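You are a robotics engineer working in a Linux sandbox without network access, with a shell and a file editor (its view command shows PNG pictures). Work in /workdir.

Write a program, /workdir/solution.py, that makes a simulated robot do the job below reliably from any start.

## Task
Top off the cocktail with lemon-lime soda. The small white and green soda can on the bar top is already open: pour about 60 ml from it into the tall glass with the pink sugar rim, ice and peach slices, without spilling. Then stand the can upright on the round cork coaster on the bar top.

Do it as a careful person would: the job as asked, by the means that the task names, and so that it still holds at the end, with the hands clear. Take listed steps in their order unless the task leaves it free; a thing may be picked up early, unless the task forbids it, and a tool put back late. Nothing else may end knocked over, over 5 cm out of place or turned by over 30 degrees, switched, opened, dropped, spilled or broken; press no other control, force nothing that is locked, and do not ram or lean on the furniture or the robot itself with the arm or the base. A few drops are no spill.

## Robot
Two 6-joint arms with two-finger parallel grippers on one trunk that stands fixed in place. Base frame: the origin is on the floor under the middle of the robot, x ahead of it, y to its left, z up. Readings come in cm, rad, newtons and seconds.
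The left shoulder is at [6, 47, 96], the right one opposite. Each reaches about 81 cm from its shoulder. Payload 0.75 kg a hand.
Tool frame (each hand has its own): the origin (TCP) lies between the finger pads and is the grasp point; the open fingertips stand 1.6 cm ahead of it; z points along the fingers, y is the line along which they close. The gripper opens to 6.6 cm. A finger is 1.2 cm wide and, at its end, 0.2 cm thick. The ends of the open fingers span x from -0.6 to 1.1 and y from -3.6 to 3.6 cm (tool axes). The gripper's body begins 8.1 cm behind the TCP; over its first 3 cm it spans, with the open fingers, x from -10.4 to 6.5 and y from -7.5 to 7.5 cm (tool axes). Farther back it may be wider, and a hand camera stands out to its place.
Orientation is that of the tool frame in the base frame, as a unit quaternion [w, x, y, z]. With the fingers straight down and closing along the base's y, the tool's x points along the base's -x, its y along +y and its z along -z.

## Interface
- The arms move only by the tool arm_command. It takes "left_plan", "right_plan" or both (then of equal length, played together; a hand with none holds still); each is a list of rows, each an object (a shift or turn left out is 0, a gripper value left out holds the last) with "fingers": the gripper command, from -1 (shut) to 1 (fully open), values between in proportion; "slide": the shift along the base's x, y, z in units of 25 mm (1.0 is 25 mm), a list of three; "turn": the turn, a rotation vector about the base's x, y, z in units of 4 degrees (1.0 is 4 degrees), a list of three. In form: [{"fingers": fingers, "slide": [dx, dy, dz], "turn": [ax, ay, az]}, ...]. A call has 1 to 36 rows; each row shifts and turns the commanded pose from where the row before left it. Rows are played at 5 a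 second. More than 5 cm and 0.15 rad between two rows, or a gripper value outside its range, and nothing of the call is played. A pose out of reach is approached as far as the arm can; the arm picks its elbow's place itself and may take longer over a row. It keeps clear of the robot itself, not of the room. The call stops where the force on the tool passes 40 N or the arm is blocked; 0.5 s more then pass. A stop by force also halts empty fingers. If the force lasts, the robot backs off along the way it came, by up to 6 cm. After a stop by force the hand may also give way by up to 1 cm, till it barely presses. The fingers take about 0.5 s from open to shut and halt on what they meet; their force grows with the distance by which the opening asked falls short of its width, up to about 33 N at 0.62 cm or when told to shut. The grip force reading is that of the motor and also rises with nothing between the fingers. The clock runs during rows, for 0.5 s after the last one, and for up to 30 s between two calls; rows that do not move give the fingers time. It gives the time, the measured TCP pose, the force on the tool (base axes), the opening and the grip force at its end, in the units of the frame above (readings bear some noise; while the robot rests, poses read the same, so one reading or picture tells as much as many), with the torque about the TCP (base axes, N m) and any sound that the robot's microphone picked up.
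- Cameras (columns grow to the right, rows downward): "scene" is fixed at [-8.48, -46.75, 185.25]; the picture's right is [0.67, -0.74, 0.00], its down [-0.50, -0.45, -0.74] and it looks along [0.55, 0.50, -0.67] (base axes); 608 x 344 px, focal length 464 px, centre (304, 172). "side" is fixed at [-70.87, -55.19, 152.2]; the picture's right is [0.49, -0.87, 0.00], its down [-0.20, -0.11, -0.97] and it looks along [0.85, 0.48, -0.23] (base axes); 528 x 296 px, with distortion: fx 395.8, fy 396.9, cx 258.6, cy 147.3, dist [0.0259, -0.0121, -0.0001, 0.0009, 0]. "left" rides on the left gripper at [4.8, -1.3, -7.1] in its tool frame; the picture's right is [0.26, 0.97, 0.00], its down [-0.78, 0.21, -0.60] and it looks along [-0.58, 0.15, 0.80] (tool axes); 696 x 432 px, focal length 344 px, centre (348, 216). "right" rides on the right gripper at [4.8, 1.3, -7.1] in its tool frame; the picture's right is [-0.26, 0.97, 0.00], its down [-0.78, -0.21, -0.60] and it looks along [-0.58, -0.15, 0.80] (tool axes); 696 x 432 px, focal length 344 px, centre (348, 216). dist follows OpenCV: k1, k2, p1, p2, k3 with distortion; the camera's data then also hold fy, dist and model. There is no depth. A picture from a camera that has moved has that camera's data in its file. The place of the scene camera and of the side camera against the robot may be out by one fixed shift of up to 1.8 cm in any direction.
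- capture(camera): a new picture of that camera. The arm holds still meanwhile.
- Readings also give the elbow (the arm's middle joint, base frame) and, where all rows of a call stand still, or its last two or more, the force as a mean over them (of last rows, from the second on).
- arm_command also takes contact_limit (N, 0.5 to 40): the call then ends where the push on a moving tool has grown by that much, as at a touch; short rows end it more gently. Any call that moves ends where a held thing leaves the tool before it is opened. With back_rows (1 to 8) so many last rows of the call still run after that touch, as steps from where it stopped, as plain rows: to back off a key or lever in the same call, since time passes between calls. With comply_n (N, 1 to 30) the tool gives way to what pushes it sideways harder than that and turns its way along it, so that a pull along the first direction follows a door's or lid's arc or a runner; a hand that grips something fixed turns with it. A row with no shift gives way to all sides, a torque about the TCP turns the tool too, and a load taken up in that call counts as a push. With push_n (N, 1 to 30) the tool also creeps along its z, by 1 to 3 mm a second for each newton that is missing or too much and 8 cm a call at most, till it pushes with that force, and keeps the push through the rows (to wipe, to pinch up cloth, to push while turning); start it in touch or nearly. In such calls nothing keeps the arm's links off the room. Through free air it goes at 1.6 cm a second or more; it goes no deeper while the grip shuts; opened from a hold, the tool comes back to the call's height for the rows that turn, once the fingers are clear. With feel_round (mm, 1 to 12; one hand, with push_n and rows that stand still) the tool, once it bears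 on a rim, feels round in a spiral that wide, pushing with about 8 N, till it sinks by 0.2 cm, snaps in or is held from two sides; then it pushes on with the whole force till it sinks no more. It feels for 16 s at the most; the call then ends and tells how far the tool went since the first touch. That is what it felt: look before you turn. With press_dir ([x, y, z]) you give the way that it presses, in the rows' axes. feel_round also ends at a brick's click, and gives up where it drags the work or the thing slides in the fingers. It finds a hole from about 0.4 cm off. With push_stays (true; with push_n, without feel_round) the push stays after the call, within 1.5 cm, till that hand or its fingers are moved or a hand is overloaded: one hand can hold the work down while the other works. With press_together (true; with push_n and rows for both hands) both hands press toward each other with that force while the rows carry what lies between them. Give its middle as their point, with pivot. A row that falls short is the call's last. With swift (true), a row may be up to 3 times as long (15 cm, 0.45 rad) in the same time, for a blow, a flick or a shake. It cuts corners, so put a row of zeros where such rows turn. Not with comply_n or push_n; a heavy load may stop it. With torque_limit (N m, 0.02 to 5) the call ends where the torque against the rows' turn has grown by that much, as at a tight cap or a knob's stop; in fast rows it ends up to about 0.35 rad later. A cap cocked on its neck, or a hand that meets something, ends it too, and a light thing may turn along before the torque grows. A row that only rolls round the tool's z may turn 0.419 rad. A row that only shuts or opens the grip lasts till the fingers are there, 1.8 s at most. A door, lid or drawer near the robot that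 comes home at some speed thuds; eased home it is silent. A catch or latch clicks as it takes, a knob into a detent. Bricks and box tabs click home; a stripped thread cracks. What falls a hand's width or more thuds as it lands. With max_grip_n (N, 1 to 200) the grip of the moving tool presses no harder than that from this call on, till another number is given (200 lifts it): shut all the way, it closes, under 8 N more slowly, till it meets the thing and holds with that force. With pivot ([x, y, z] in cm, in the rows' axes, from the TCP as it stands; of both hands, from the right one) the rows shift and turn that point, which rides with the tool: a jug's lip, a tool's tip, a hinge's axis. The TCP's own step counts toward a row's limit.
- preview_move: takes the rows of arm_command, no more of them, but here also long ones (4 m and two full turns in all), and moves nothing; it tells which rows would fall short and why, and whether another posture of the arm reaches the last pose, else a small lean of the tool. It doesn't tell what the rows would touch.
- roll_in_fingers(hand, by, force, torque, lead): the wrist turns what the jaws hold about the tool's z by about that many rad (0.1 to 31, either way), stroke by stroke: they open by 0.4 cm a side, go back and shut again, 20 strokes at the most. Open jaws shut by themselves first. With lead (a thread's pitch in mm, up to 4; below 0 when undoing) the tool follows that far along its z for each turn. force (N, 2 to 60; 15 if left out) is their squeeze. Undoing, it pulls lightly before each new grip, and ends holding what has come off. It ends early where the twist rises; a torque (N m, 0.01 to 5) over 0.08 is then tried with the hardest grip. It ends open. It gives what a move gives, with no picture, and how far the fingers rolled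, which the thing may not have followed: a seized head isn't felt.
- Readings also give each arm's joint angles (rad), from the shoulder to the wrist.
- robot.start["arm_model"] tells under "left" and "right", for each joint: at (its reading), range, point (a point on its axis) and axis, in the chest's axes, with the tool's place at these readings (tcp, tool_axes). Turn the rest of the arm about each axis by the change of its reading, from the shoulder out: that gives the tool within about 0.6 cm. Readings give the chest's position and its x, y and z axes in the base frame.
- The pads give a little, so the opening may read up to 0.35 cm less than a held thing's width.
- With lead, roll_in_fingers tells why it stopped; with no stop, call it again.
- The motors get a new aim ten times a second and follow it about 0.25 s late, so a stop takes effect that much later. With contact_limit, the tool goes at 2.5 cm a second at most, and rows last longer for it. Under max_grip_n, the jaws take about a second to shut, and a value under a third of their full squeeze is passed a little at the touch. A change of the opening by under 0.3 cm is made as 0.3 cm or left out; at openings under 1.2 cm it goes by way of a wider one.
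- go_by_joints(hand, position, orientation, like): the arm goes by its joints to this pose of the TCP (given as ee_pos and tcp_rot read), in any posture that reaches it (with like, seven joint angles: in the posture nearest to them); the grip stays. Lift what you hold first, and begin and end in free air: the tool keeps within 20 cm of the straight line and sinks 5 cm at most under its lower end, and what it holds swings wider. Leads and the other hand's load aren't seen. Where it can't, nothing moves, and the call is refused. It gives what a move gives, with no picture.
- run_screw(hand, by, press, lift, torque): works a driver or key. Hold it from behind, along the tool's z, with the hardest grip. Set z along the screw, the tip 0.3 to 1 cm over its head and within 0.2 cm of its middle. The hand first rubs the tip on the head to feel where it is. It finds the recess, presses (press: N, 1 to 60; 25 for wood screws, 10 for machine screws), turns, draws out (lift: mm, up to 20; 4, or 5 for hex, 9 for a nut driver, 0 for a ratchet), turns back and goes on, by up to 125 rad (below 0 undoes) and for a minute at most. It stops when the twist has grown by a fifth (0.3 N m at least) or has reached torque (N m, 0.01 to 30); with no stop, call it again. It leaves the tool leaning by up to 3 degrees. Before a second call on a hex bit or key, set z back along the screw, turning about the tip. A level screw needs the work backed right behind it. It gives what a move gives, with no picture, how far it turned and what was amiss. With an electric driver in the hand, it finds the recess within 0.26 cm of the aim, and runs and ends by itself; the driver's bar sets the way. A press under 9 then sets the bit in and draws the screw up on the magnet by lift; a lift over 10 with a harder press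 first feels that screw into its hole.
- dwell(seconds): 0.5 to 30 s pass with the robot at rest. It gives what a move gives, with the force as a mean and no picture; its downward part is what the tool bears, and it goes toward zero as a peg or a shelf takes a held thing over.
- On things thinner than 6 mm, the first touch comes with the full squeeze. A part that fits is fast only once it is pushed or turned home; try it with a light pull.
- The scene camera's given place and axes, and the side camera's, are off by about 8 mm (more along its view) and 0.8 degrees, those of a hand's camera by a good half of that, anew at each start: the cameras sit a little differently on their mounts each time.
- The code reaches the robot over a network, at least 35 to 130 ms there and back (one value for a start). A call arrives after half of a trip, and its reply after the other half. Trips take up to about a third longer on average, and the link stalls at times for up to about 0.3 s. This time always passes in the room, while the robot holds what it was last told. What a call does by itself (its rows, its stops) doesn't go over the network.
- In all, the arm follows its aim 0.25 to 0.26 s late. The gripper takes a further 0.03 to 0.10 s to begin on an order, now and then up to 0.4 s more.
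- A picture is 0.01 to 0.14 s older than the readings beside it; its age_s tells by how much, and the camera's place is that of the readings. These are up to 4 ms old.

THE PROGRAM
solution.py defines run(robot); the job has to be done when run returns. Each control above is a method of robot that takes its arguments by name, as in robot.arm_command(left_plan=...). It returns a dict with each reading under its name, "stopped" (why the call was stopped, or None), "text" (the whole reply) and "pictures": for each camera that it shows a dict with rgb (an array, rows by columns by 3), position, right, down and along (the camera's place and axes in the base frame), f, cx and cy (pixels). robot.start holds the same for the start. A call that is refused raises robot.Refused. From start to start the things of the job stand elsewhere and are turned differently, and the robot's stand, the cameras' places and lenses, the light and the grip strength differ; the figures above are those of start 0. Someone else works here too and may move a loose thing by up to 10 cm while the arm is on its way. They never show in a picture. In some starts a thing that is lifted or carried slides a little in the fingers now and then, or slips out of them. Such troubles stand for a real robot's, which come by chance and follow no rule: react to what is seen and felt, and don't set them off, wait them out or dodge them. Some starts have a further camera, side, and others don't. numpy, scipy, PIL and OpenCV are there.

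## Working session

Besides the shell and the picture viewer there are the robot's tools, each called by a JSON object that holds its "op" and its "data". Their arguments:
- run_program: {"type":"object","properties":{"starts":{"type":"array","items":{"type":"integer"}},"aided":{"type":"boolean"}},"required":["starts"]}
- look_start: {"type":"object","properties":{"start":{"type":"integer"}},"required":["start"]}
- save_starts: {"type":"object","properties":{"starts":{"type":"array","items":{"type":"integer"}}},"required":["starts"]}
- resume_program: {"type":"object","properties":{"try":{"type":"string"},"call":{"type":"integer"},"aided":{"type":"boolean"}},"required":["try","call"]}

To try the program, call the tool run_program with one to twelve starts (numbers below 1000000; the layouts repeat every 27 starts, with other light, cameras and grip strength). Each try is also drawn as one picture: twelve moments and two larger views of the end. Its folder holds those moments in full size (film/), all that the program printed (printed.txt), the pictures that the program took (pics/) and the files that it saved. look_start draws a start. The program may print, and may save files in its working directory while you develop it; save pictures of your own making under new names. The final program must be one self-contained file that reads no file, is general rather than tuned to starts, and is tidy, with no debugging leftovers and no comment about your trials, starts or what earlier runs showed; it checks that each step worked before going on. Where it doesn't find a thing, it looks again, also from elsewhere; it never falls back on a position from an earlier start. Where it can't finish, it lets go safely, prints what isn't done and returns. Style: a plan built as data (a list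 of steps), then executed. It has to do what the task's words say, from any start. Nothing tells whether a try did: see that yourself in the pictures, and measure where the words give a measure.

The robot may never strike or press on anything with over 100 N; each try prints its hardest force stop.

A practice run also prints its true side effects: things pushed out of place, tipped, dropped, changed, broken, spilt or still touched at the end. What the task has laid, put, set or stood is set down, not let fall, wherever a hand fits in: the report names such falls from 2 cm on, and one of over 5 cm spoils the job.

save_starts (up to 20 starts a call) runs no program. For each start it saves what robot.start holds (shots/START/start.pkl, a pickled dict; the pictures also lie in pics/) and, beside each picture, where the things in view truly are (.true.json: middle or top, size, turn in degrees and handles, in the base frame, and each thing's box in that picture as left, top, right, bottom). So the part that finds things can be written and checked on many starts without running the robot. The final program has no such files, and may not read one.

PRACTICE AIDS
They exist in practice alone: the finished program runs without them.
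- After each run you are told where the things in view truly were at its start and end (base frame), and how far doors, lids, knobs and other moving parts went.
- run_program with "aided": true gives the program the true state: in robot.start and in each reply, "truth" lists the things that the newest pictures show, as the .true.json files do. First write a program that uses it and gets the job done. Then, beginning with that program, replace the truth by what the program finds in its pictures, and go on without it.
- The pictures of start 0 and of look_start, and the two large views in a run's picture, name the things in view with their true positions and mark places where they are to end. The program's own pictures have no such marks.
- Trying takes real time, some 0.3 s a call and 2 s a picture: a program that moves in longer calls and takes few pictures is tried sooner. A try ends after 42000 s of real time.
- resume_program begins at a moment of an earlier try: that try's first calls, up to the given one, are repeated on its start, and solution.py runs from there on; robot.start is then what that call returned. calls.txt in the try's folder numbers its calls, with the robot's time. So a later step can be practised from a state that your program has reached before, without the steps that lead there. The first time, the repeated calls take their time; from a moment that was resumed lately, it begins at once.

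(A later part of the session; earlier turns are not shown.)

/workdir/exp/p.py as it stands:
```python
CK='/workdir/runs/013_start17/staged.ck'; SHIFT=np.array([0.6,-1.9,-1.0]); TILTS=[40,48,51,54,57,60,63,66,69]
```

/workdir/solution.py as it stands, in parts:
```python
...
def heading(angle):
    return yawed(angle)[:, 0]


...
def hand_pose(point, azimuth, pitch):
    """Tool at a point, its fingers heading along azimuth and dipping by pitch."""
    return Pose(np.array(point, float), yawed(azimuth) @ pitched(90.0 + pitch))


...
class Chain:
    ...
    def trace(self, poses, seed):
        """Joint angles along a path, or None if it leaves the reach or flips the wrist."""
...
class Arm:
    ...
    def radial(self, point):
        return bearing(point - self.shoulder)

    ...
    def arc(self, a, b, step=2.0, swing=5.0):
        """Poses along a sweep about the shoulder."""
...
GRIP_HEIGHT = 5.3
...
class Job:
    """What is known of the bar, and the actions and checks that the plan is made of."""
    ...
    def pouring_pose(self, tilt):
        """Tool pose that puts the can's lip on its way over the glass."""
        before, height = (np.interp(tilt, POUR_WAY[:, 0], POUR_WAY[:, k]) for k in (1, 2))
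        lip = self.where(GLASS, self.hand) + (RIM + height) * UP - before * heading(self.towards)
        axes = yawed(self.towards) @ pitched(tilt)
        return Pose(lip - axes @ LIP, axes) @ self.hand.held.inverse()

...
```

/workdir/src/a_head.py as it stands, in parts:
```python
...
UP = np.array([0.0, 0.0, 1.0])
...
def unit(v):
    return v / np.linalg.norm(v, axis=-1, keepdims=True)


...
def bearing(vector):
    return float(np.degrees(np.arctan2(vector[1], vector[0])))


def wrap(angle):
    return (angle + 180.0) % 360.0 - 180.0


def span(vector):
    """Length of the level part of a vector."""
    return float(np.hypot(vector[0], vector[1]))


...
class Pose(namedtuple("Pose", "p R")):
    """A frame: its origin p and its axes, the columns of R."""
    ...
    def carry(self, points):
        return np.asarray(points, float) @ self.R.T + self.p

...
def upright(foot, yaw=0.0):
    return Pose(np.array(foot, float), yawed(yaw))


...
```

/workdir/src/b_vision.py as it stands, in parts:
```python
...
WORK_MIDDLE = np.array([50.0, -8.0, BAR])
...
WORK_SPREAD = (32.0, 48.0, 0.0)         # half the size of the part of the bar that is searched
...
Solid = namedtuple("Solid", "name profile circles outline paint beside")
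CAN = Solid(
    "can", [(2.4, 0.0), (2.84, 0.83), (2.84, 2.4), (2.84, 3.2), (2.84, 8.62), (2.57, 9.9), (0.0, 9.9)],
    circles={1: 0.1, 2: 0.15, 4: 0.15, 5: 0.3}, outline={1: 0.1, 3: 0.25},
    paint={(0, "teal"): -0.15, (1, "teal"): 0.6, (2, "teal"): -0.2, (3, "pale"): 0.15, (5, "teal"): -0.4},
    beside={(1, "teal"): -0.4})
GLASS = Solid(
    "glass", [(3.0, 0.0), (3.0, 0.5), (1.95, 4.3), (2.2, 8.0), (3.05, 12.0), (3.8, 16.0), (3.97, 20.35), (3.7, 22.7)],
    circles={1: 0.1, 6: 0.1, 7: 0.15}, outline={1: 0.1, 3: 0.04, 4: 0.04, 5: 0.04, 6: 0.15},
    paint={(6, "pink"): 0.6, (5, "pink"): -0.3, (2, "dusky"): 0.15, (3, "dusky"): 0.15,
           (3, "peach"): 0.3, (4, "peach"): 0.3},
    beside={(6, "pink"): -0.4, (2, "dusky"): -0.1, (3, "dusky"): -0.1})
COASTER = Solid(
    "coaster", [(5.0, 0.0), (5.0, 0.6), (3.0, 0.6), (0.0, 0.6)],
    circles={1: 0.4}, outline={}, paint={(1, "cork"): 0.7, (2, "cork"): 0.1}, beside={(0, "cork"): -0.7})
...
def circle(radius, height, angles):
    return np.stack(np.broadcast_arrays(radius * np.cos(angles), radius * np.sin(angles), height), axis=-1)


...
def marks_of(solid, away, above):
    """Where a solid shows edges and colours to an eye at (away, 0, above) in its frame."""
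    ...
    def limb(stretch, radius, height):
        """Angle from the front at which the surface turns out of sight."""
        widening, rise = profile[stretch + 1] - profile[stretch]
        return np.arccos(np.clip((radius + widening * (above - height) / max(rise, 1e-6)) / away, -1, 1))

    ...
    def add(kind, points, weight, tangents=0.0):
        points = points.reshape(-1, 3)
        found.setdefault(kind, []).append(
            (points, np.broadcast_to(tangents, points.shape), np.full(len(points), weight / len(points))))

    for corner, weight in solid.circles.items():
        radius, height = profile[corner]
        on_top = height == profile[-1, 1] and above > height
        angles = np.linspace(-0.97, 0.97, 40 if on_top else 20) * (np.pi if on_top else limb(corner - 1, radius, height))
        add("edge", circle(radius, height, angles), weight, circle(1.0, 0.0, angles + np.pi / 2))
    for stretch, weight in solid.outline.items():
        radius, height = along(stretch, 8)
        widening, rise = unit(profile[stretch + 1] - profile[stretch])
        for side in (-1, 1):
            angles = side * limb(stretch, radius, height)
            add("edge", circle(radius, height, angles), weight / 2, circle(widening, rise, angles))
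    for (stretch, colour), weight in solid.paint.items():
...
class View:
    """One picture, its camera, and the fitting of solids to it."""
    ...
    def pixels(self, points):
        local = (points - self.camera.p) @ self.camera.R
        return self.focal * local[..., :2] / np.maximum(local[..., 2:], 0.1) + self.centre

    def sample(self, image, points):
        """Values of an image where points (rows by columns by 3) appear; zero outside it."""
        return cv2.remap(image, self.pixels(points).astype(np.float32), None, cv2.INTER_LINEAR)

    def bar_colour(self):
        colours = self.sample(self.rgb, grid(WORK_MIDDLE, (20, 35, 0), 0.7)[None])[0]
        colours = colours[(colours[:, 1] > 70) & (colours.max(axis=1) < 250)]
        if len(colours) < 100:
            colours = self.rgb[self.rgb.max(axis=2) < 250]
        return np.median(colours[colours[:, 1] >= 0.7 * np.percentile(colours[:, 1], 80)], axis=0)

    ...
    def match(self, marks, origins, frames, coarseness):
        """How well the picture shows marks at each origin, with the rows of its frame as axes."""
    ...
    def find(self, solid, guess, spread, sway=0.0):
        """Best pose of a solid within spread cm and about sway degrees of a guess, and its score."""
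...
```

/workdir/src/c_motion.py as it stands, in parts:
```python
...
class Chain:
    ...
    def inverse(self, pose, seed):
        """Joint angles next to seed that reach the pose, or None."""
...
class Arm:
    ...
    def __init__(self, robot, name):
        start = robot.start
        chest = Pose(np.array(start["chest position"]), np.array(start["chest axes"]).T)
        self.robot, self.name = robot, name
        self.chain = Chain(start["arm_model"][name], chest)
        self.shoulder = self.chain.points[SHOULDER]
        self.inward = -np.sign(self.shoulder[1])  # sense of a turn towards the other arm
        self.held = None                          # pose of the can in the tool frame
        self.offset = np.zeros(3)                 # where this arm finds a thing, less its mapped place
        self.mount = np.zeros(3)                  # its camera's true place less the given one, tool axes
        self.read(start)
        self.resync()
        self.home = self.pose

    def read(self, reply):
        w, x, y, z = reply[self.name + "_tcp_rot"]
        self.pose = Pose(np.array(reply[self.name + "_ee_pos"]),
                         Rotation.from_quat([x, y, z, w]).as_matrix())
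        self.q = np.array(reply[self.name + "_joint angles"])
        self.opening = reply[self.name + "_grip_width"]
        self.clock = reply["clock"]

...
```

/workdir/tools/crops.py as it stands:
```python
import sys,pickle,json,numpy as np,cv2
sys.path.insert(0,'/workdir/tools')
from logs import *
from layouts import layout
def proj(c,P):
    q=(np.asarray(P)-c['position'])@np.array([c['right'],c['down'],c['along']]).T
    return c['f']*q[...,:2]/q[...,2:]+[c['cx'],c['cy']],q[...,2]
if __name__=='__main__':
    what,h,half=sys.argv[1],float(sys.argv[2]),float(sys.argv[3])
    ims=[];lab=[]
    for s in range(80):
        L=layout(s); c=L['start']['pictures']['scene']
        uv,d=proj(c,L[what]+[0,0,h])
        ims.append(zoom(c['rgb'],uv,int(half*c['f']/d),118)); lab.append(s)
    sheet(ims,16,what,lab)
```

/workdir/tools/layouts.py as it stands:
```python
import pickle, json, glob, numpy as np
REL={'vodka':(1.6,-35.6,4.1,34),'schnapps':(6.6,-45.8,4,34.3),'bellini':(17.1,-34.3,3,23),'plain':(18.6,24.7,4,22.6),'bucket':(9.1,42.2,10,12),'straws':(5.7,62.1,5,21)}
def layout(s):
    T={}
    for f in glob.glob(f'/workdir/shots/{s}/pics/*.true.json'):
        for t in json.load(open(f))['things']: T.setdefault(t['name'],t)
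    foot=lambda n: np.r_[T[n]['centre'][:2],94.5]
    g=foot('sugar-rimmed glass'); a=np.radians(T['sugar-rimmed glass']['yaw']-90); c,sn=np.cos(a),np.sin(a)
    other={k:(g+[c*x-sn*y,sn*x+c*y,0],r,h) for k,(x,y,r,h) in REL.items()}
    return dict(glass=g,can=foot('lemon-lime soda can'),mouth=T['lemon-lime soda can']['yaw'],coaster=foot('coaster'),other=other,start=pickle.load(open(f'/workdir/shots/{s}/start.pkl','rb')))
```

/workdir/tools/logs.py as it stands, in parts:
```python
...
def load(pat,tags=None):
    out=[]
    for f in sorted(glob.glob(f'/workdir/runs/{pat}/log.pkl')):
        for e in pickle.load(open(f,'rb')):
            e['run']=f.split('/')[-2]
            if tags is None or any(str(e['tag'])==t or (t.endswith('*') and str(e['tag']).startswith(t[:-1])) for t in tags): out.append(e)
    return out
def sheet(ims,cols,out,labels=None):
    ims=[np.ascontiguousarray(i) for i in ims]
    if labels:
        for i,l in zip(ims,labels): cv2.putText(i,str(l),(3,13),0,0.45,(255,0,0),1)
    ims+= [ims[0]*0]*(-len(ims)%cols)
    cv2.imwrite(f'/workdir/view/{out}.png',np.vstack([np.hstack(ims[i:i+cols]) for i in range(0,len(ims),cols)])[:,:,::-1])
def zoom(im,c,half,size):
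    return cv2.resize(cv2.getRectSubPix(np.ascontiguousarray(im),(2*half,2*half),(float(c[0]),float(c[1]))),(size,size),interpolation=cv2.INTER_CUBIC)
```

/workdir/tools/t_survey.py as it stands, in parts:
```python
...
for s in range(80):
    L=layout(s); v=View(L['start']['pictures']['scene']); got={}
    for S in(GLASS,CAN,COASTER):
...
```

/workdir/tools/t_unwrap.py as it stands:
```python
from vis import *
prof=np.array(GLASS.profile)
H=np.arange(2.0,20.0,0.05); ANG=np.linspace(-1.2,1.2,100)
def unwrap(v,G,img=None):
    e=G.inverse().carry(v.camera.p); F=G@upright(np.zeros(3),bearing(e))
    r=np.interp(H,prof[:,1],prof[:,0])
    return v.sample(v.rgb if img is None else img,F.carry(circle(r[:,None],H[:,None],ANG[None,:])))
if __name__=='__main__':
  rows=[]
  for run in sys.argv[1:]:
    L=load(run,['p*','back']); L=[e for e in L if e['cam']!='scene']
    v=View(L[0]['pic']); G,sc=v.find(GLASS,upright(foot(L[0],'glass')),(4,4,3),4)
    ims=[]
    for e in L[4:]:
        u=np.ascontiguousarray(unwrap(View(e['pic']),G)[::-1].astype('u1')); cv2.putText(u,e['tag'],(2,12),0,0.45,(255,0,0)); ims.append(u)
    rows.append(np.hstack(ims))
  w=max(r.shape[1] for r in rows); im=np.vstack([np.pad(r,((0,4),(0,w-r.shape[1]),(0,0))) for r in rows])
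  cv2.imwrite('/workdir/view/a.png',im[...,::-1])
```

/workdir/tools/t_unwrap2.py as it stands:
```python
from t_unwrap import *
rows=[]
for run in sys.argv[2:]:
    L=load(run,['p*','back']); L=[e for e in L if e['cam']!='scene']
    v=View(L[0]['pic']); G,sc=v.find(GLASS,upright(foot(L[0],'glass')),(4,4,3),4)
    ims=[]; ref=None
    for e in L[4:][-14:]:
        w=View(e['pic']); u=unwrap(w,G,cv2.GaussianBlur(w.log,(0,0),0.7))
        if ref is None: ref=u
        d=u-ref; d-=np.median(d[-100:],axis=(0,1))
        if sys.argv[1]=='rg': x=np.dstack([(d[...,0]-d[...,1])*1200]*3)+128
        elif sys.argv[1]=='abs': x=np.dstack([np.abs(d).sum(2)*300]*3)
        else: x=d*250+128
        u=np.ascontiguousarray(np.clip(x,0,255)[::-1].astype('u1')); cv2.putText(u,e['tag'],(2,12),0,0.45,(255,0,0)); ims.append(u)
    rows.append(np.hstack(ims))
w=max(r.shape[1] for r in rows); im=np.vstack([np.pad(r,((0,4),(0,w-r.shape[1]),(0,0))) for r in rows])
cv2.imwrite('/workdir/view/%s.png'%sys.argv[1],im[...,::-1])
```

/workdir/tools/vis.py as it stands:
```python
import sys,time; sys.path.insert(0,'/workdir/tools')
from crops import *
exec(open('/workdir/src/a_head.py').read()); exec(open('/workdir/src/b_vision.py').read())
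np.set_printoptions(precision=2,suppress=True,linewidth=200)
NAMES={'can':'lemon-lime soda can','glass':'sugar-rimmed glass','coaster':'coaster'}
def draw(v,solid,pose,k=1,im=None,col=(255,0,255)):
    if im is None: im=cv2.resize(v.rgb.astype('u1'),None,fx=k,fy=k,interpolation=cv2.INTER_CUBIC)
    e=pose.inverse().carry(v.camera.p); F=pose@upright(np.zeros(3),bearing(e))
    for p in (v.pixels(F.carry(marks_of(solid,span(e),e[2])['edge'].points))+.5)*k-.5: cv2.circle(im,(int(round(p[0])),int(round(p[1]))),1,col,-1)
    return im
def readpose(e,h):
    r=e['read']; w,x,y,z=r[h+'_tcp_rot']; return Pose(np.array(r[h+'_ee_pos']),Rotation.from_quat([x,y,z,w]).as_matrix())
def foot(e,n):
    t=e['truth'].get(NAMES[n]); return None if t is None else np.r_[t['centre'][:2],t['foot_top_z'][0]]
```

View /workdir/view/a.png

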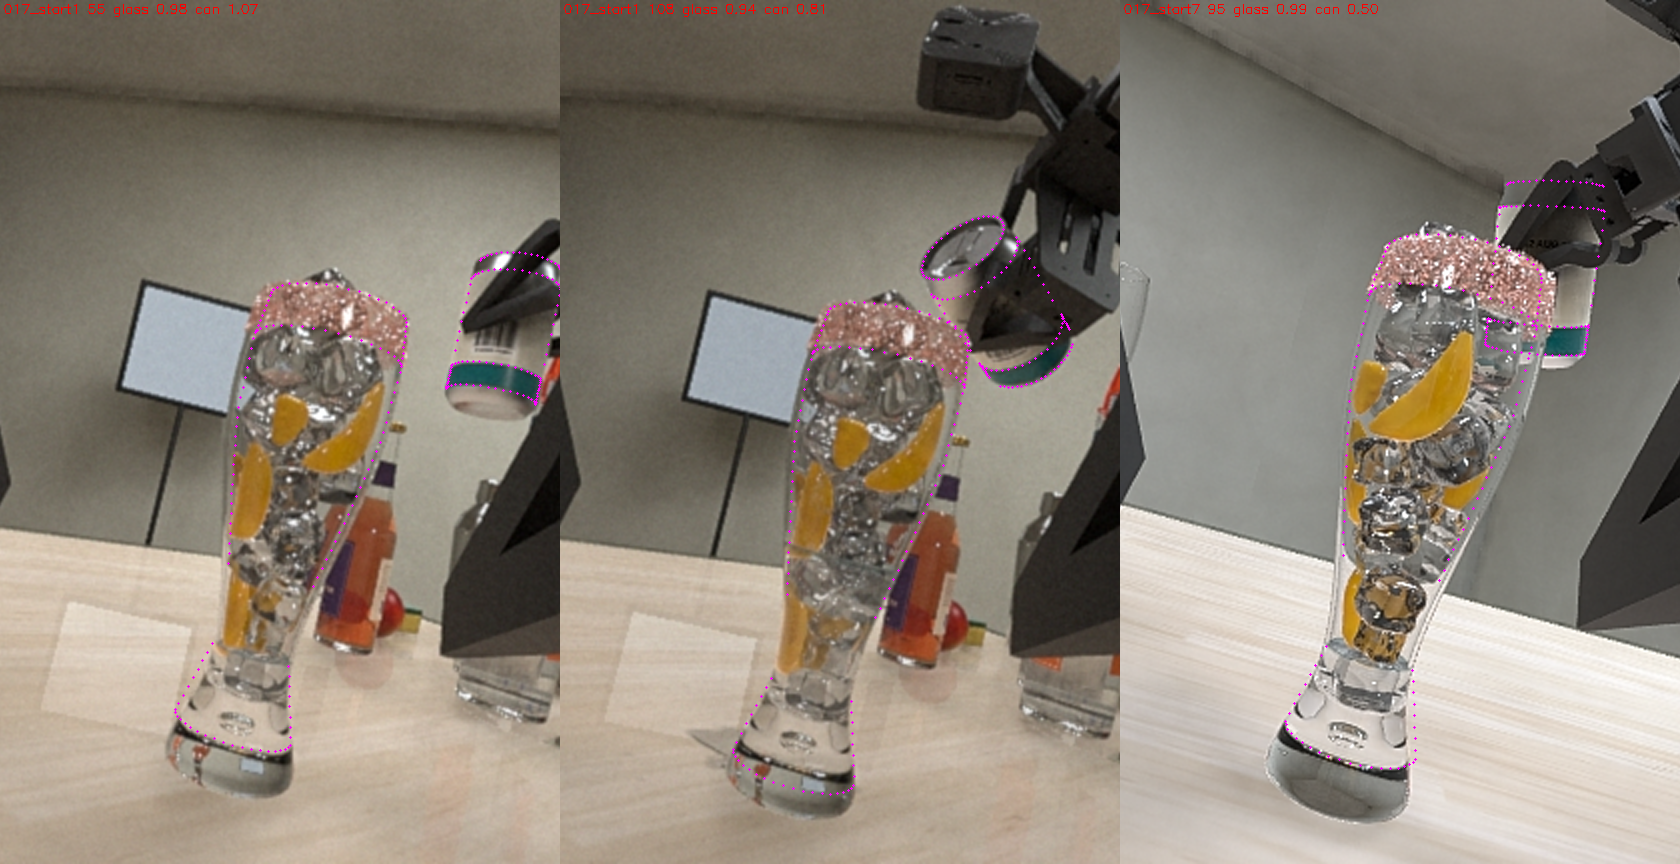

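```bash
cd /workdir/tools; cat > t1.py <<'E'
from vis import *
ims=[];lab=[]
for run in ['012_start1','013_start17','013_start3','013_start8','017_start1','017_start7']:
    e=[e for e in load(run,['p*','line_up']) if e['cam']!='scene'][1]; v=View(e['pic']); G,sc=v.find(GLASS,upright(foot(e,'glass')),(4,4,3),4)
    ims.append(zoom(e['pic']['rgb'],v.pixels(G.carry(1.5*UP)),50,260)[::-1,::-1]); lab.append(run)
for s in (0,3,7,8,30,45):
    L=layout(s); c=L['start']['pictures']['scene']; v=View(c); G,sc=v.find(GLASS,upright(L['glass']),(4,4,0))
    ims.append(zoom(c['rgb'],v.pixels(G.carry(3*UP)),24,260)); lab.append(s)
sheet(ims,6,'a',lab)
E
python t1.py; cat t_survey.py
```

```text
from vis import *
res={}
t0=time.time()
for s in range(80):
    L=layout(s); v=View(L['start']['pictures']['scene']); got={}
    for S in(GLASS,CAN,COASTER):
        p,sc=v.find(S,upright(WORK_MIDDLE),WORK_SPREAD); 
        feet=grid(WORK_MIDDLE,WORK_SPREAD,.8); far=np.linalg.norm(feet-L[S.name],axis=1)>9; feet=feet[far]
        alt=v.scores(S,feet,np.tile(UP,(len(feet),1)),.1)
        res.setdefault(S.name,[]).append((s,sc,span(p.p-L[S.name]),alt.max(),*feet[alt.argmax()][:2]-L['glass'][:2]))
print('time',(time.time()-t0)/80)
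for n,r in res.items():
    r=np.array(r); print(n,'score pct',np.percentile(r[:,1],[0,5,25,50,100]),'err',np.percentile(r[:,2],[50,90,100]),'alt',np.percentile(r[:,3],[50,90,100]))
    print(r[np.argsort(r[:,1]-r[:,3])[:7]])
```

View /workdir/view/a.png

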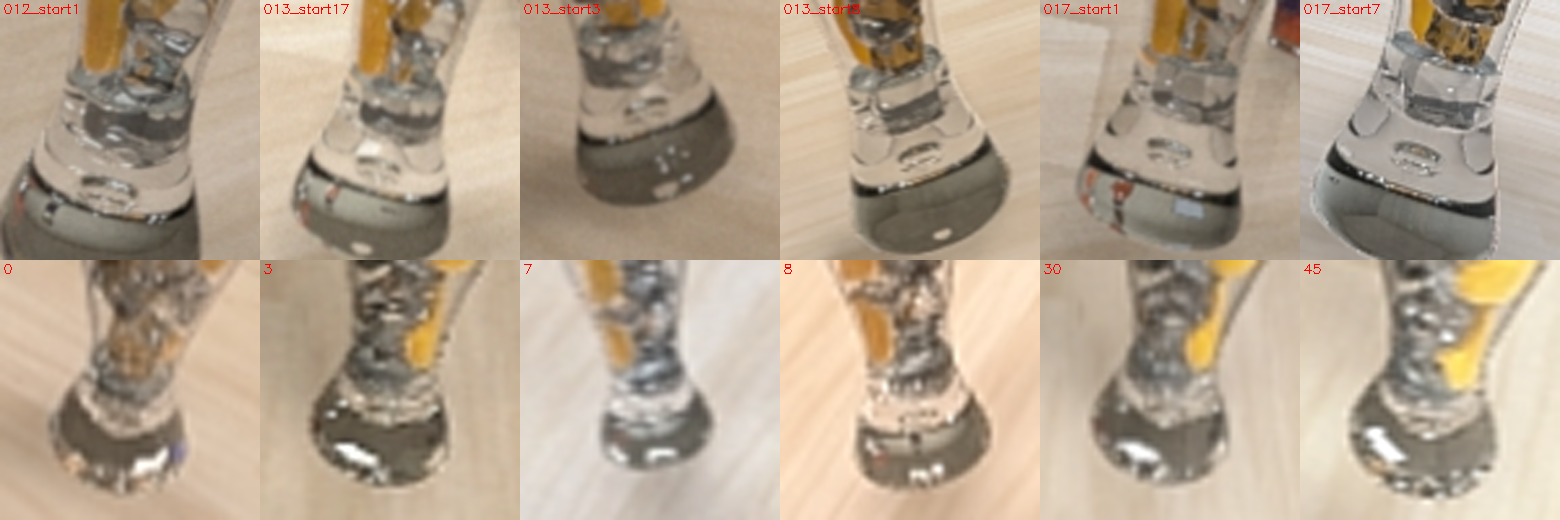

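```bash
cd /workdir && python - <<'E'
p='src/b_vision.py'; s=open(p).read()
a=s.index('GLASS = Solid('); b=s.index('COASTER = Solid(')
s=s[:a]+'''GLASS = Solid(
    "glass", [(2.85, 0.0), (3.05, 0.6), (2.6, 2.1), (1.95, 4.3), (2.2, 8.0), (3.05, 12.0), (3.8, 16.0),
              (3.97, 20.35), (3.7, 22.7)],
    circles={0: 0.12, 2: 0.06, 7: 0.1, 8: 0.15}, outline={1: 0.08, 2: 0.04, 4: 0.04, 5: 0.04, 6: 0.04, 7: 0.15},
    paint={(7, "pink"): 0.6, (6, "pink"): -0.3, (1, "dusky"): 0.25, (2, "dusky"): -0.1, (4, "dusky"): 0.15,
           (4, "peach"): 0.3, (5, "peach"): 0.3},
    beside={(7, "pink"): -0.4, (1, "dusky"): -0.15, (4, "dusky"): -0.1})
'''+s[b:]
s=s.replace("limb(corner - 1, radius, height))","limb(max(corner - 1, 0), radius, height))")
open(p,'w').write(s)
E
cat > tools/t_tune.py <<'E'
from vis import *
data=[]
for run in sys.argv[1:]:
    L=[e for e in load(run,['p*','line_up','eye']) if e['cam']!='scene' and NAMES['glass'] in e['truth']]
    for e in (L[1],L[len(L)//2]): data.append((run,View(e['pic']),foot(e,'glass')))
def fitall(S): return [v.find(S,upright(g),(4,4,3),4) for r,v,g in data]
def edges(S,poses):
    t=0
    for (r,v,g),(G,_) in zip(data,poses):
        e=G.inverse().carry(v.camera.p); F=G@upright(np.zeros(3),bearing(e))
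        t+=v.match({'edge':marks_of(S,span(e),e[2])['edge']},F.p[None],F.R.T[None],0.04)[0]
    return t/len(data)
S=GLASS
for it in range(3):
    poses=fitall(S); print('score',np.array([p[1] for p in poses]),'\n dist err',np.array([np.linalg.norm(p[0].carry(11*UP)-v.camera.p)-np.linalg.norm(g+11*UP-v.camera.p) for p,(r,v,g) in zip(poses,data)]))
    pr=np.array(S.profile)
    for rep in range(2):
      for i in range(len(pr)):
        for k in (0,1):
            if k==1 and i in (0,4,5,6,len(pr)-1): continue
            best=max((edges(S._replace(profile=[tuple(x) for x in pr+np.eye(len(pr))[i][:,None]*np.eye(2)[k]*d]),poses),d) for d in np.arange(-.2,.21,.04))
            pr[i,k]+=best[1]
    S=S._replace(profile=[tuple(x) for x in pr]); print(np.round(pr,2).tolist(),best[0])
E
cd tools; python t_tune.py 012_start1 012_start17 013_start17 013_start3 013_start8 017_start1 017_start7
```

```text
score [1.15 1.22 1.17 1.2  1.29 1.32 1.21 1.22 1.21 1.23 1.13 1.14 1.19 1.18] 
 dist err [ 0.34  0.35  0.5  -0.12  0.14  0.02  0.62  0.39 -0.06 -0.04  0.25  0.25  0.31  0.34]
[[2.85, 0.0], [3.01, 0.6], [2.72, 1.94], [1.87, 4.38], [2.16, 8.0], [3.09, 12.0], [3.84, 16.0], [4.01, 20.47], [3.7, 22.7]] 0.365377961656583
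score [1.18 1.22 1.2  1.22 1.32 1.33 1.23 1.25 1.26 1.26 1.17 1.17 1.21 1.2 ] 
 dist err [ 0.41  0.4   0.08  0.05  0.27  0.1   0.34  0.4  -0.01  0.09  0.47  0.39  0.34  0.29]
[[2.85, 0.0], [3.01, 0.64], [2.72, 1.94], [1.87, 4.42], [2.08, 8.0], [3.13, 12.0], [3.88, 16.0], [4.05, 20.51], [3.74, 22.7]] 0.3825577181108826
score [1.19 1.23 1.22 1.23 1.34 1.34 1.24 1.26 1.27 1.26 1.18 1.17 1.21 1.21] 
 dist err [0.51 0.56 0.15 0.17 0.37 0.24 0.49 0.48 0.09 0.18 0.53 0.46 0.38 0.37]
[[2.85, 0.0], [3.01, 0.64], [2.72, 1.94], [1.87, 4.46], [2.12, 8.0], [3.13, 12.0], [3.92, 16.0], [4.05, 20.51], [3.78, 22.7]] 0.3913889735881833
```

```bash
cd /workdir && python - <<'E'
p='src/b_vision.py'; s=open(p).read()
s=s.replace('''[(2.85, 0.0), (3.05, 0.6), (2.6, 2.1), (1.95, 4.3), (2.2, 8.0), (3.05, 12.0), (3.8, 16.0),
              (3.97, 20.35), (3.7, 22.7)]''','''[(2.83, 0.0), (3.0, 0.63), (2.7, 1.93), (1.86, 4.4), (2.1, 8.0), (3.1, 11.9), (3.85, 15.9),
              (4.0, 20.35), (3.7, 22.55)]''')
open(p,'w').write(s)
E
cat > tools/t_glass.py <<'E'
from vis import *
for run in sys.argv[1:]:
    L=[e for e in load(run,['p*']) if 'felt' in e['notes']]; out=[]
    for e in L[::2]:
        v=View(e['pic']); g=foot(e,'glass'); G,sc=v.find(GLASS,upright(g),(4,4,3),4)
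        felt=Pose(*e['notes']['felt']); t=np.array(e['truth'][NAMES['can']]['centre']); 
        guess=Pose(t-g-felt.R@(4.95*UP),felt.R)
        can,s2=v.find(CAN,G@guess,(2,2,2),4); can=G.inverse()@can
        los=unit(t-v.camera.p); err=can.carry(4.95*UP)-(t-g)
        out.append('%s %.2f %+.1f/%.1f'%(e['tag'],s2,err@los,np.linalg.norm(err-los*(err@los))))
    print(run,'%.0f'%wrap(L[0]['notes']['towards']-bearing(g-v.camera.p)),' | '.join(out))
E
cat > tools/t_survey.py <<'E'
from vis import *
res={}
t0=time.time()
for s in range(80):
    L=layout(s); pic=L['start']['pictures']['scene']; v=View(pic)
    for S in(GLASS,CAN,COASTER):
        p,sc=v.find(S,upright(WORK_MIDDLE),WORK_SPREAD)
        w=dict(pic); im=pic['rgb'].copy(); pts=v.pixels(np.vstack([circle(r+.7,h,np.linspace(0,6.3,20))+(p.p if span(p.p-L[S.name])<7 else L[S.name]) for r,h in S.profile]))
        cv2.fillConvexPoly(im,cv2.convexHull(pts.astype('i4')),v.bar_colour().tolist()); w['rgb']=im
        q,alt=View(w).find(S,upright(WORK_MIDDLE),WORK_SPREAD)
        res.setdefault(S.name,[]).append((s,sc,span(p.p-L[S.name]),alt,*q.p[:2]-L['glass'][:2]))
print('time',(time.time()-t0)/80)
for n,r in res.items():
    r=np.array(r); print(n,'score pct',np.percentile(r[:,1],[0,5,25,50,100]),'err',np.percentile(r[:,2],[50,90,100]),'alt',np.percentile(r[:,3],[50,90,97,100]))
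    print(r[np.argsort(r[:,1]-r[:,3])[:6]])
E
cd tools; python t_survey.py > /tmp/survey.txt & cd /workdir/tools; python t_glass.py 012_start1 012_start17 013_start17 013_start3 013_start8 017_start1; wait; cat /tmp/survey.txt
```

```text
012_start1 131 p0 1.08 -0.2/0.2 | p14 0.99 +0.3/0.2 | p30 0.78 -0.2/0.2 | p38 0.75 +0.0/0.1 | p45 0.86 -0.2/0.2 | p51 0.93 -0.2/0.2 | p57 0.92 -0.2/0.1 | p63 0.90 -0.2/0.1 | p69 0.81 -0.3/0.1
012_start17 145 p0 0.64 -0.0/0.4 | p14 0.83 +0.0/0.3 | p30 0.73 -0.0/0.2 | p38 0.64 -0.1/0.3 | p45 0.64 -0.1/0.2 | p51 0.63 -0.4/0.4 | p57 0.66 -0.2/0.2 | p63 0.60 -0.1/0.2 | p69 0.58 -0.3/0.2
013_start17 149 p0 0.64 +0.3/0.3 | p14 0.74 +0.2/0.2 | p30 0.59 -0.2/0.1 | p38 0.61 -0.4/0.1 | p45 0.62 -0.4/0.2 | p51 0.62 -0.3/0.3 | p57 0.56 -0.4/0.2 | p63 0.53 +0.0/0.2 | p69 0.52 -0.3/0.2
013_start3 -144 p0 0.74 -2.4/0.6 | p14 0.73 -0.7/0.2 | p30 0.65 -0.5/0.2 | p38 0.67 -0.5/0.2 | p45 0.72 -0.5/0.3 | p51 0.69 +0.7/0.2 | p57 0.70 -0.2/0.2 | p63 0.62 +1.3/0.4 | p69 0.65 -1.8/0.1
013_start8 -144 p0 0.80 -0.9/0.2 | p14 0.76 -0.9/0.3 | p30 0.67 -0.6/0.1 | p38 0.69 -0.6/0.2 | p45 0.83 -0.4/0.2 | p51 0.70 -1.0/0.1 | p57 0.63 -1.3/0.1 | p63 0.55 -1.2/0.0 | p69 0.50 -1.7/0.2
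017_start1 134 p26 0.82 -0.4/0.2 | p34 0.80 -0.3/0.2 | p42 0.89 +0.7/0.3 | p48 0.86 -0.4/0.1 | p54 0.95 -0.5/0.3 | p60 0.93 -0.6/0.3 | p65 0.88 -0.2/0.1 | p69 0.81 -0.7/0.4
time 2.8054156094789504
glass score pct [0.45 0.81 0.98 1.06 1.35] err [1.52 3.45 5.81] alt [0.45 0.57 0.65 0.67]
[[ 46.     0.45   1.51   0.3  -35.57 -22.83]
 [  1.     0.82   1.78   0.67  18.72  43.23]
 [ 21.     0.86   1.51   0.59  19.08  26.01]
 [  9.     0.95   1.22   0.65  18.23  43.04]
 [ 48.     0.98   3.44   0.64  21.83  26.76]
 [ 47.     1.02   5.08   0.65  24.66  38.36]]
can score pct [0.39 0.54 0.65 0.78 1.01] err [ 1.49  3.6  46.07] alt [0.47 0.53 0.57 0.64]
[[  9.     0.53  46.07   0.55 -27.87  34.4 ]
 [ 33.     0.39   1.12   0.41  -1.79  -0.45]
 [ 10.     0.54  34.9    0.54 -32.81  27.99]
 [ 71.     0.44  32.31   0.44  17.8  -34.93]
 [ 52.     0.64  37.06   0.64 -36.26 -33.36]
 [ 44.     0.51   2.48   0.43  18.15  27.65]]
coaster score pct [0.39 0.81 0.87 0.89 0.98] err [1.38 2.99 4.13] alt [0.23 0.3  0.32 0.33]
[[ 26.     0.39   2.     0.19 -16.44  -3.72]
 [ 50.     0.55   1.28   0.21  17.19  42.66]
 [ 23.     0.82   1.13   0.31  10.38 -22.58]
 [ 51.     0.82   3.02   0.3    2.68 -20.44]
 [  5.     0.84   2.13   0.3   14.27 -25.11]
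 [ 49.     0.87   1.36   0.31  -1.56 -15.6 ]]
```

```bash
cd /workdir/tools; cat > t1.py <<'E'
from vis import *
ims=[];lab=[];sc_=[]
for s in range(80):
    L=layout(s); c=L['start']['pictures']['scene']; v=View(c); G,sc=v.find(CAN,upright(L['can']),(5,5,0)); sc_.append((sc,s,G))
sc_.sort(key=lambda x:x[0]); print([(s,round(float(a),2)) for a,s,_ in sc_[:26]])
for sc,s,G in sc_[:18]+[(0,46,upright(layout(46)['glass']+8*UP)),(0,26,upright(layout(26)['coaster']-5*UP)),(0,50,upright(layout(50)['coaster']-5*UP))]:
    c=layout(s)['start']['pictures']['scene']; v=View(c)
    ims.append(zoom(c['rgb'],v.pixels(G.carry(5*UP)),40 if sc else 60,200)); lab.append('%d %.2f'%(s,sc))
sheet(ims,7,'a',lab)
E
python t1.py
```

```text
[(33, 0.44), (71, 0.44), (10, 0.52), (9, 0.53), (29, 0.53), (44, 0.55), (69, 0.58), (15, 0.62), (51, 0.62), (1, 0.63), (16, 0.64), (56, 0.64), (72, 0.66), (62, 0.66), (49, 0.67), (43, 0.67), (48, 0.68), (77, 0.69), (47, 0.7), (21, 0.7), (53, 0.71), (52, 0.72), (61, 0.73), (46, 0.74), (64, 0.74), (24, 0.74)]
```

View /workdir/view/a.png

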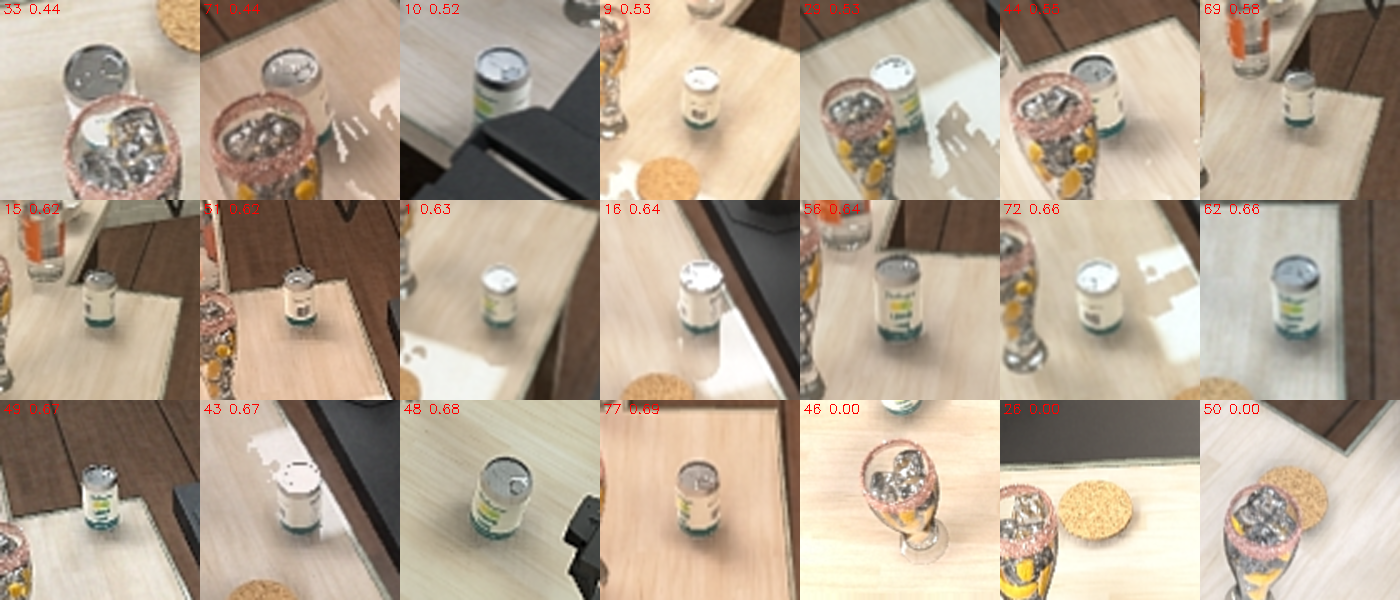

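```bash
cd /workdir && cat > tools/t_head.py <<'E'
import sys,types; sys.path.insert(0,'/workdir'); sys.path.insert(0,'/workdir/tools')
from solution import *
from layouts import layout
np.set_printoptions(precision=2,suppress=True,linewidth=200)
for s,name in ((17,'right'),(4,'right'),(7,'right'),(0,'right'),(3,'left'),(8,'left')):
    L=layout(s); r=types.SimpleNamespace(start=L['start']); j=Job(r)
    if name=='left': j.hand,j.eye=j.eye,j.hand
    A=j.hand; j.places['glass']=L['glass']
    if s==17: print(A.chain.limits.T)
    print(s,L['glass'],'radials',round(A.radial(L['glass'])),round(j.eye.radial(L['glass'])))
    for aside in (60,68,78,88):
        A.held=hand_pose(GRIP_HEIGHT*UP+0.5*heading(0),0,30).inverse()@upright(np.zeros(3),A.inward*aside); row=[]
        for turn in (5,15,25,35,45,55,65):
            j.towards=A.radial(L['glass'])+A.inward*(78-turn)
            way=[j.pouring_pose(t) for t in range(0,91,5)]; q=A.chain.trace(A.arc(A.aim,way[0]),A.q)
            if not q: row.append('   ---    '); continue
            q=q[-1]; why='ok '; m=9
            for k,p in enumerate(way):
                q=A.chain.inverse(p,q)
                if q is None: why='lim'; break
                m=min(m,q[5])
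                if q[3]<.3: why='elb'; break
                if q[5]<.15: why='wri'; break
            row.append('%s%2d %.2f'%(why,5*k,m))
        print('  aside',aside,' | '.join(row))
E
python tools/t_head.py
```

```text
[[-3.05 -1.82  0.    0.03 -3.05 -1.83 -3.05]
 [ 3.05  1.22  0.    3.11  3.05  2.2   3.05]]
17 [ 54.4 -11.2  94.5] radials 37 -50
  aside 60 ok 90 0.92 | lim75 0.74 | elb60 0.62 | lim50 0.62 | lim40 0.75 | lim35 0.96 | lim25 1.20
  aside 68 ok 90 0.80 | ok 90 0.66 | lim75 0.62 | elb55 0.70 | lim40 0.88 | lim30 1.11 | lim25 1.34
  aside 78 ok 90 0.69 | ok 90 0.63 | ok 90 0.70 | elb65 0.85 | lim35 1.07 | lim25 1.29 | lim20 1.52
  aside 88 ok 90 0.66 | ok 90 0.70 | ok 90 0.84 | ok 90 1.03 | lim30 1.25 | lim25 1.48 | lim15 1.70
4 [ 54.4 -26.2  94.5] radials 23 -57
  aside 60 ok 90 0.90 | ok 90 0.74 | ok 90 0.61 | ok 90 0.61 | lim85 0.75 | lim70 0.98 | lim55 1.23
  aside 68 ok 90 0.77 | ok 90 0.64 | ok 90 0.59 | ok 90 0.68 | ok 90 0.89 | lim75 1.13 | lim55 1.37
  aside 78 ok 90 0.65 | ok 90 0.59 | ok 90 0.66 | ok 90 0.84 | ok 90 1.07 | lim90 1.31 | lim55 1.54
  aside 88 ok 90 0.60 | ok 90 0.65 | ok 90 0.80 | ok 90 1.02 | ok 90 1.25 | ok 90 1.48 | elb45 1.70
7 [ 62.4 -21.6  94.5] radials 24 -51
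  aside 60 lim65 0.93 | lim55 0.75 | lim50 0.63 | lim40 0.63 | lim35 0.76 | lim30 0.96 | lim25 1.20
  aside 68 ok 90 0.81 | lim80 0.67 | lim60 0.63 | lim45 0.71 | elb30 0.89 | lim25 1.11 | lim20 1.34
  aside 78 ok 90 0.71 | ok 90 0.65 | lim80 0.71 | lim45 0.87 | lim30 1.07 | lim25 1.30 | lim20 1.53
  aside 88 ok 90 0.69 | ok 90 0.72 | ok 90 0.85 | lim35 1.04 | lim25 1.26 | lim20 1.48 | lim15 1.71
0 [ 59.4 -16.2  94.5] radials 30 -50
  aside 60 elb65 0.93 | lim60 0.75 | lim50 0.63 | lim45 0.63 | lim35 0.76 | lim30 0.96 | lim25 1.20
  aside 68 ok 90 0.81 | lim85 0.67 | elb60 0.63 | lim45 0.71 | lim35 0.89 | lim25 1.11 | elb20 1.34
  aside 78 ok 90 0.71 | ok 90 0.65 | lim85 0.71 | elb45 0.86 | lim30 1.07 | lim25 1.30 | lim20 1.53
  aside 88 ok 90 0.68 | ok 90 0.72 | ok 90 0.85 | elb40 1.04 | lim25 1.26 | lim20 1.48 | lim15 1.71
3 [54.4 13.8 94.5] radials -34 51
  aside 60 ok 90 0.91 | ok 90 0.73 | lim75 0.62 | lim60 0.61 | lim50 0.75 | lim40 0.96 | lim30 1.20
  aside 68 ok 90 0.78 | ok 90 0.65 | ok 90 0.61 | lim70 0.69 | elb50 0.88 | lim35 1.11 | lim25 1.35
  aside 78 ok 90 0.67 | ok 90 0.62 | ok 90 0.68 | lim90 0.85 | lim55 1.06 | lim30 1.29 | lim25 1.52
  aside 88 ok 90 0.64 | ok 90 0.69 | ok 90 0.83 | ok 90 1.03 | lim50 1.25 | lim25 1.47 | lim20 1.70
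8 [64.  20.  94.5] radials -25 49
  aside 60 lim30 0.97 | lim35 0.77 | lim35 0.66 | lim30 0.65 | elb25 0.77 | lim25 0.97 | lim20 1.20
  aside 68 elb60 0.84 | elb45 0.70 | elb35 0.66 | lim30 0.73 | lim25 0.90 | lim25 1.12 | lim20 1.35
  aside 78 ok 90 0.75 | elb85 0.68 | elb40 0.74 | lim30 0.88 | lim25 1.08 | lim20 1.31 | lim15 1.54
  aside 88 ok 90 0.73 | ok 90 0.76 | lim35 0.88 | lim25 1.06 | lim20 1.27 | lim15 1.50 | lim10 1.74
```

```bash
cd /workdir/tools; python t_unwrap.py 017_start1 012_start1; python t_unwrap2.py col 017_start1 012_start1; python - <<'E'
import cv2,numpy as np
a,b=cv2.imread('/workdir/view/a.png'),cv2.imread('/workdir/view/col.png')
def cut(x): return np.vstack([x[120:320],x[484:684]])
a,b=cut(a),cut(b); w=max(a.shape[1],b.shape[1])
cv2.imwrite('/workdir/view/a.png',np.vstack([np.pad(x,((0,0),(0,w-x.shape[1]),(0,0))) for x in (a,b)]))
from vis import *
print(np.array([e['pic']['position'] for e in load('017_start1',['p*','line_up']) if e['cam']=='left'])[::3])
E
```

```text
[[ 34.15   8.04 106.54]
 [ 32.73   9.33 107.1 ]
 [ 32.68   9.33 107.23]
 [ 32.63   9.33 107.33]
 [ 32.61   9.35 107.42]
 [ 32.6    9.37 107.49]
 [ 32.59   9.38 107.54]
 [ 32.59   9.39 107.59]]
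```

View /workdir/view/a.png

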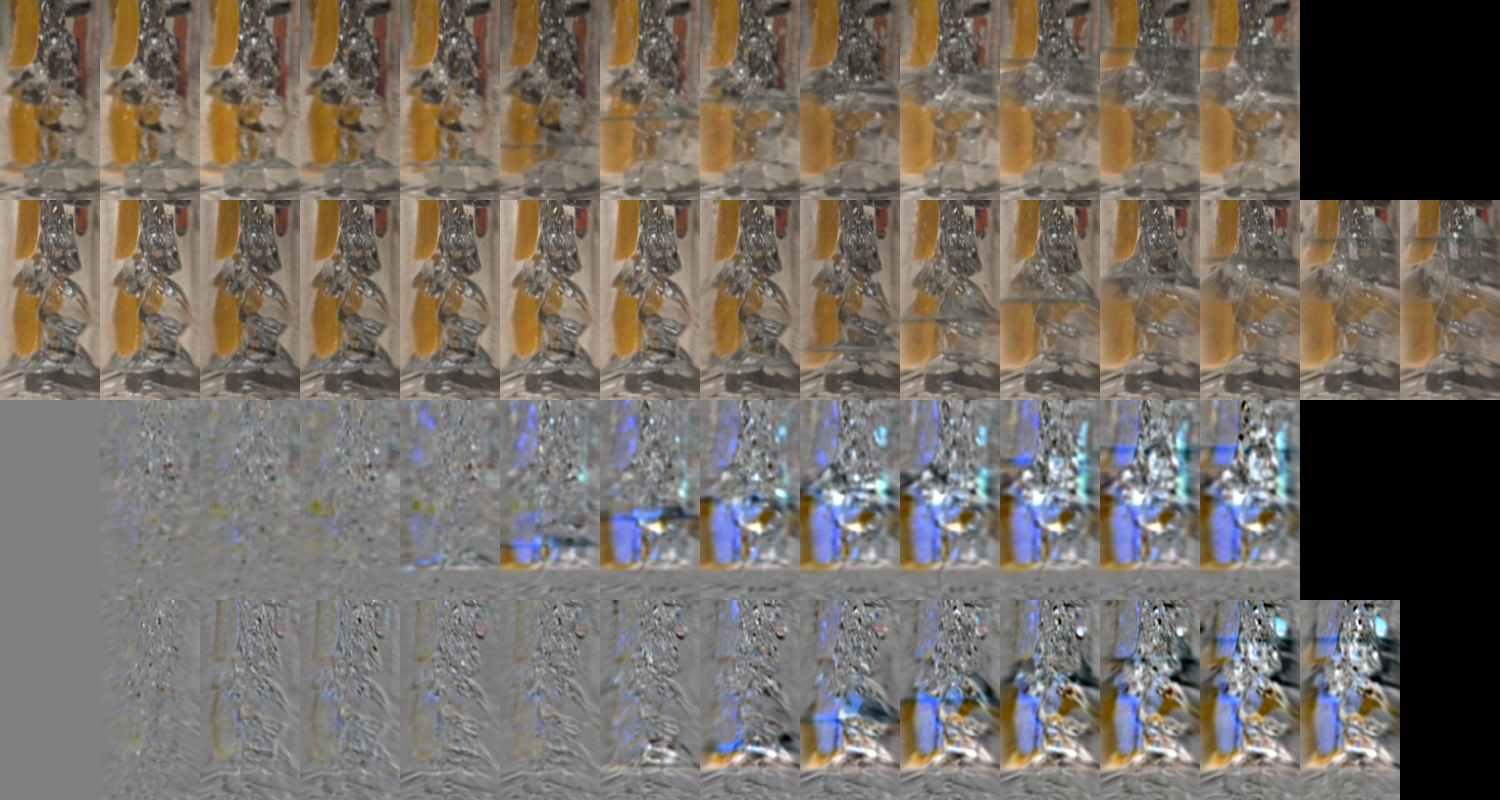

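```bash
cd /workdir/tools; cat > lv.py <<'E'
from vis import *
import os
prof=np.array(GLASS.profile)
H=np.arange(4.0,16.0,0.05); ANG=np.linspace(-1.25,1.25,48)
def strips(run):
    f='/workdir/view/strips_%s.pkl'%run
    if os.path.exists(f): return pickle.load(open(f,'rb'))
    L=[e for e in load(run,['p*','back']) if e['cam']!='scene' and (e['tag']!='pour' )]
    L=[e for e in L if e['tag']=='back' or int(e['tag'][1:])>=25]
    v=View(L[0]['pic']); G,sc=v.find(GLASS,upright(foot(L[0],'glass')),(4,4,3),4); out=[]
    for e in L:
        v=View(e['pic']); x=G.inverse().carry(v.camera.p); F=G@upright(np.zeros(3),bearing(x)); r=np.interp(H,prof[:,1],prof[:,0])
        out.append((e['tag'],e['truth'].get(NAMES['can'],{}).get('tilt'),v.sample(v.log,F.carry(circle(r[:,None],H[:,None],ANG[None,:])))))
    pickle.dump(out,open(f,'wb')); return out
def ridge(x,a=2.0,b=7.0): return ndimage.gaussian_filter1d(x,b,axis=0)-ndimage.gaussian_filter1d(x,a,axis=0)
def soft(x,s): return np.tanh(ndimage.uniform_filter1d(x,3,axis=1)/s).mean(1)
RG=lambda u:u[...,0]-u[...,1]
FE={'rg-diff':lambda u,r,p:soft(ridge(RG(u-r)),.01),
    'R-diff':lambda u,r,p:soft(ridge((u-r)[...,0]),.03),
    'rg-cur':lambda u,r,p:soft(ridge(RG(u)),.01),
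    'R-cur':lambda u,r,p:soft(ridge(u[...,0]),.03),
    'rg-prev':lambda u,r,p:soft(ridge(RG(u-p)),.01),
    'R-prev':lambda u,r,p:soft(ridge((u-p)[...,0]),.03),
    'chg':lambda u,r,p:np.tanh(np.abs(ndimage.gaussian_filter(u-r,(2,1,0))).mean(2)/.12).mean(1)}
if __name__=='__main__':
  rows=[]
  for run in sys.argv[1:]:
    S=strips(run); r=S[0][2]; row=[]
    for n,f in FE.items():
        P=np.array([f(S[k][2],r,S[k-1][2]) for k in range(1,len(S))])[-14:]
        im=np.clip(np.repeat(P.T[::-1],14,axis=1)*330,0,255).astype('u1'); im=np.ascontiguousarray(np.dstack([np.pad(im,((0,3),(0,203-im.shape[1])),constant_values=90)]*3)[30:])
        cv2.putText(im,run[2:]+' '+n,(2,12),0,0.42,(0,255,255)); row.append(im)
    rows.append(np.hstack(row))
  cv2.imwrite('/workdir/view/a.png',np.vstack(rows))
E
python lv.py 012_start1 013_start17 013_start3 013_start8 017_start1
```

```text
(no output)
```

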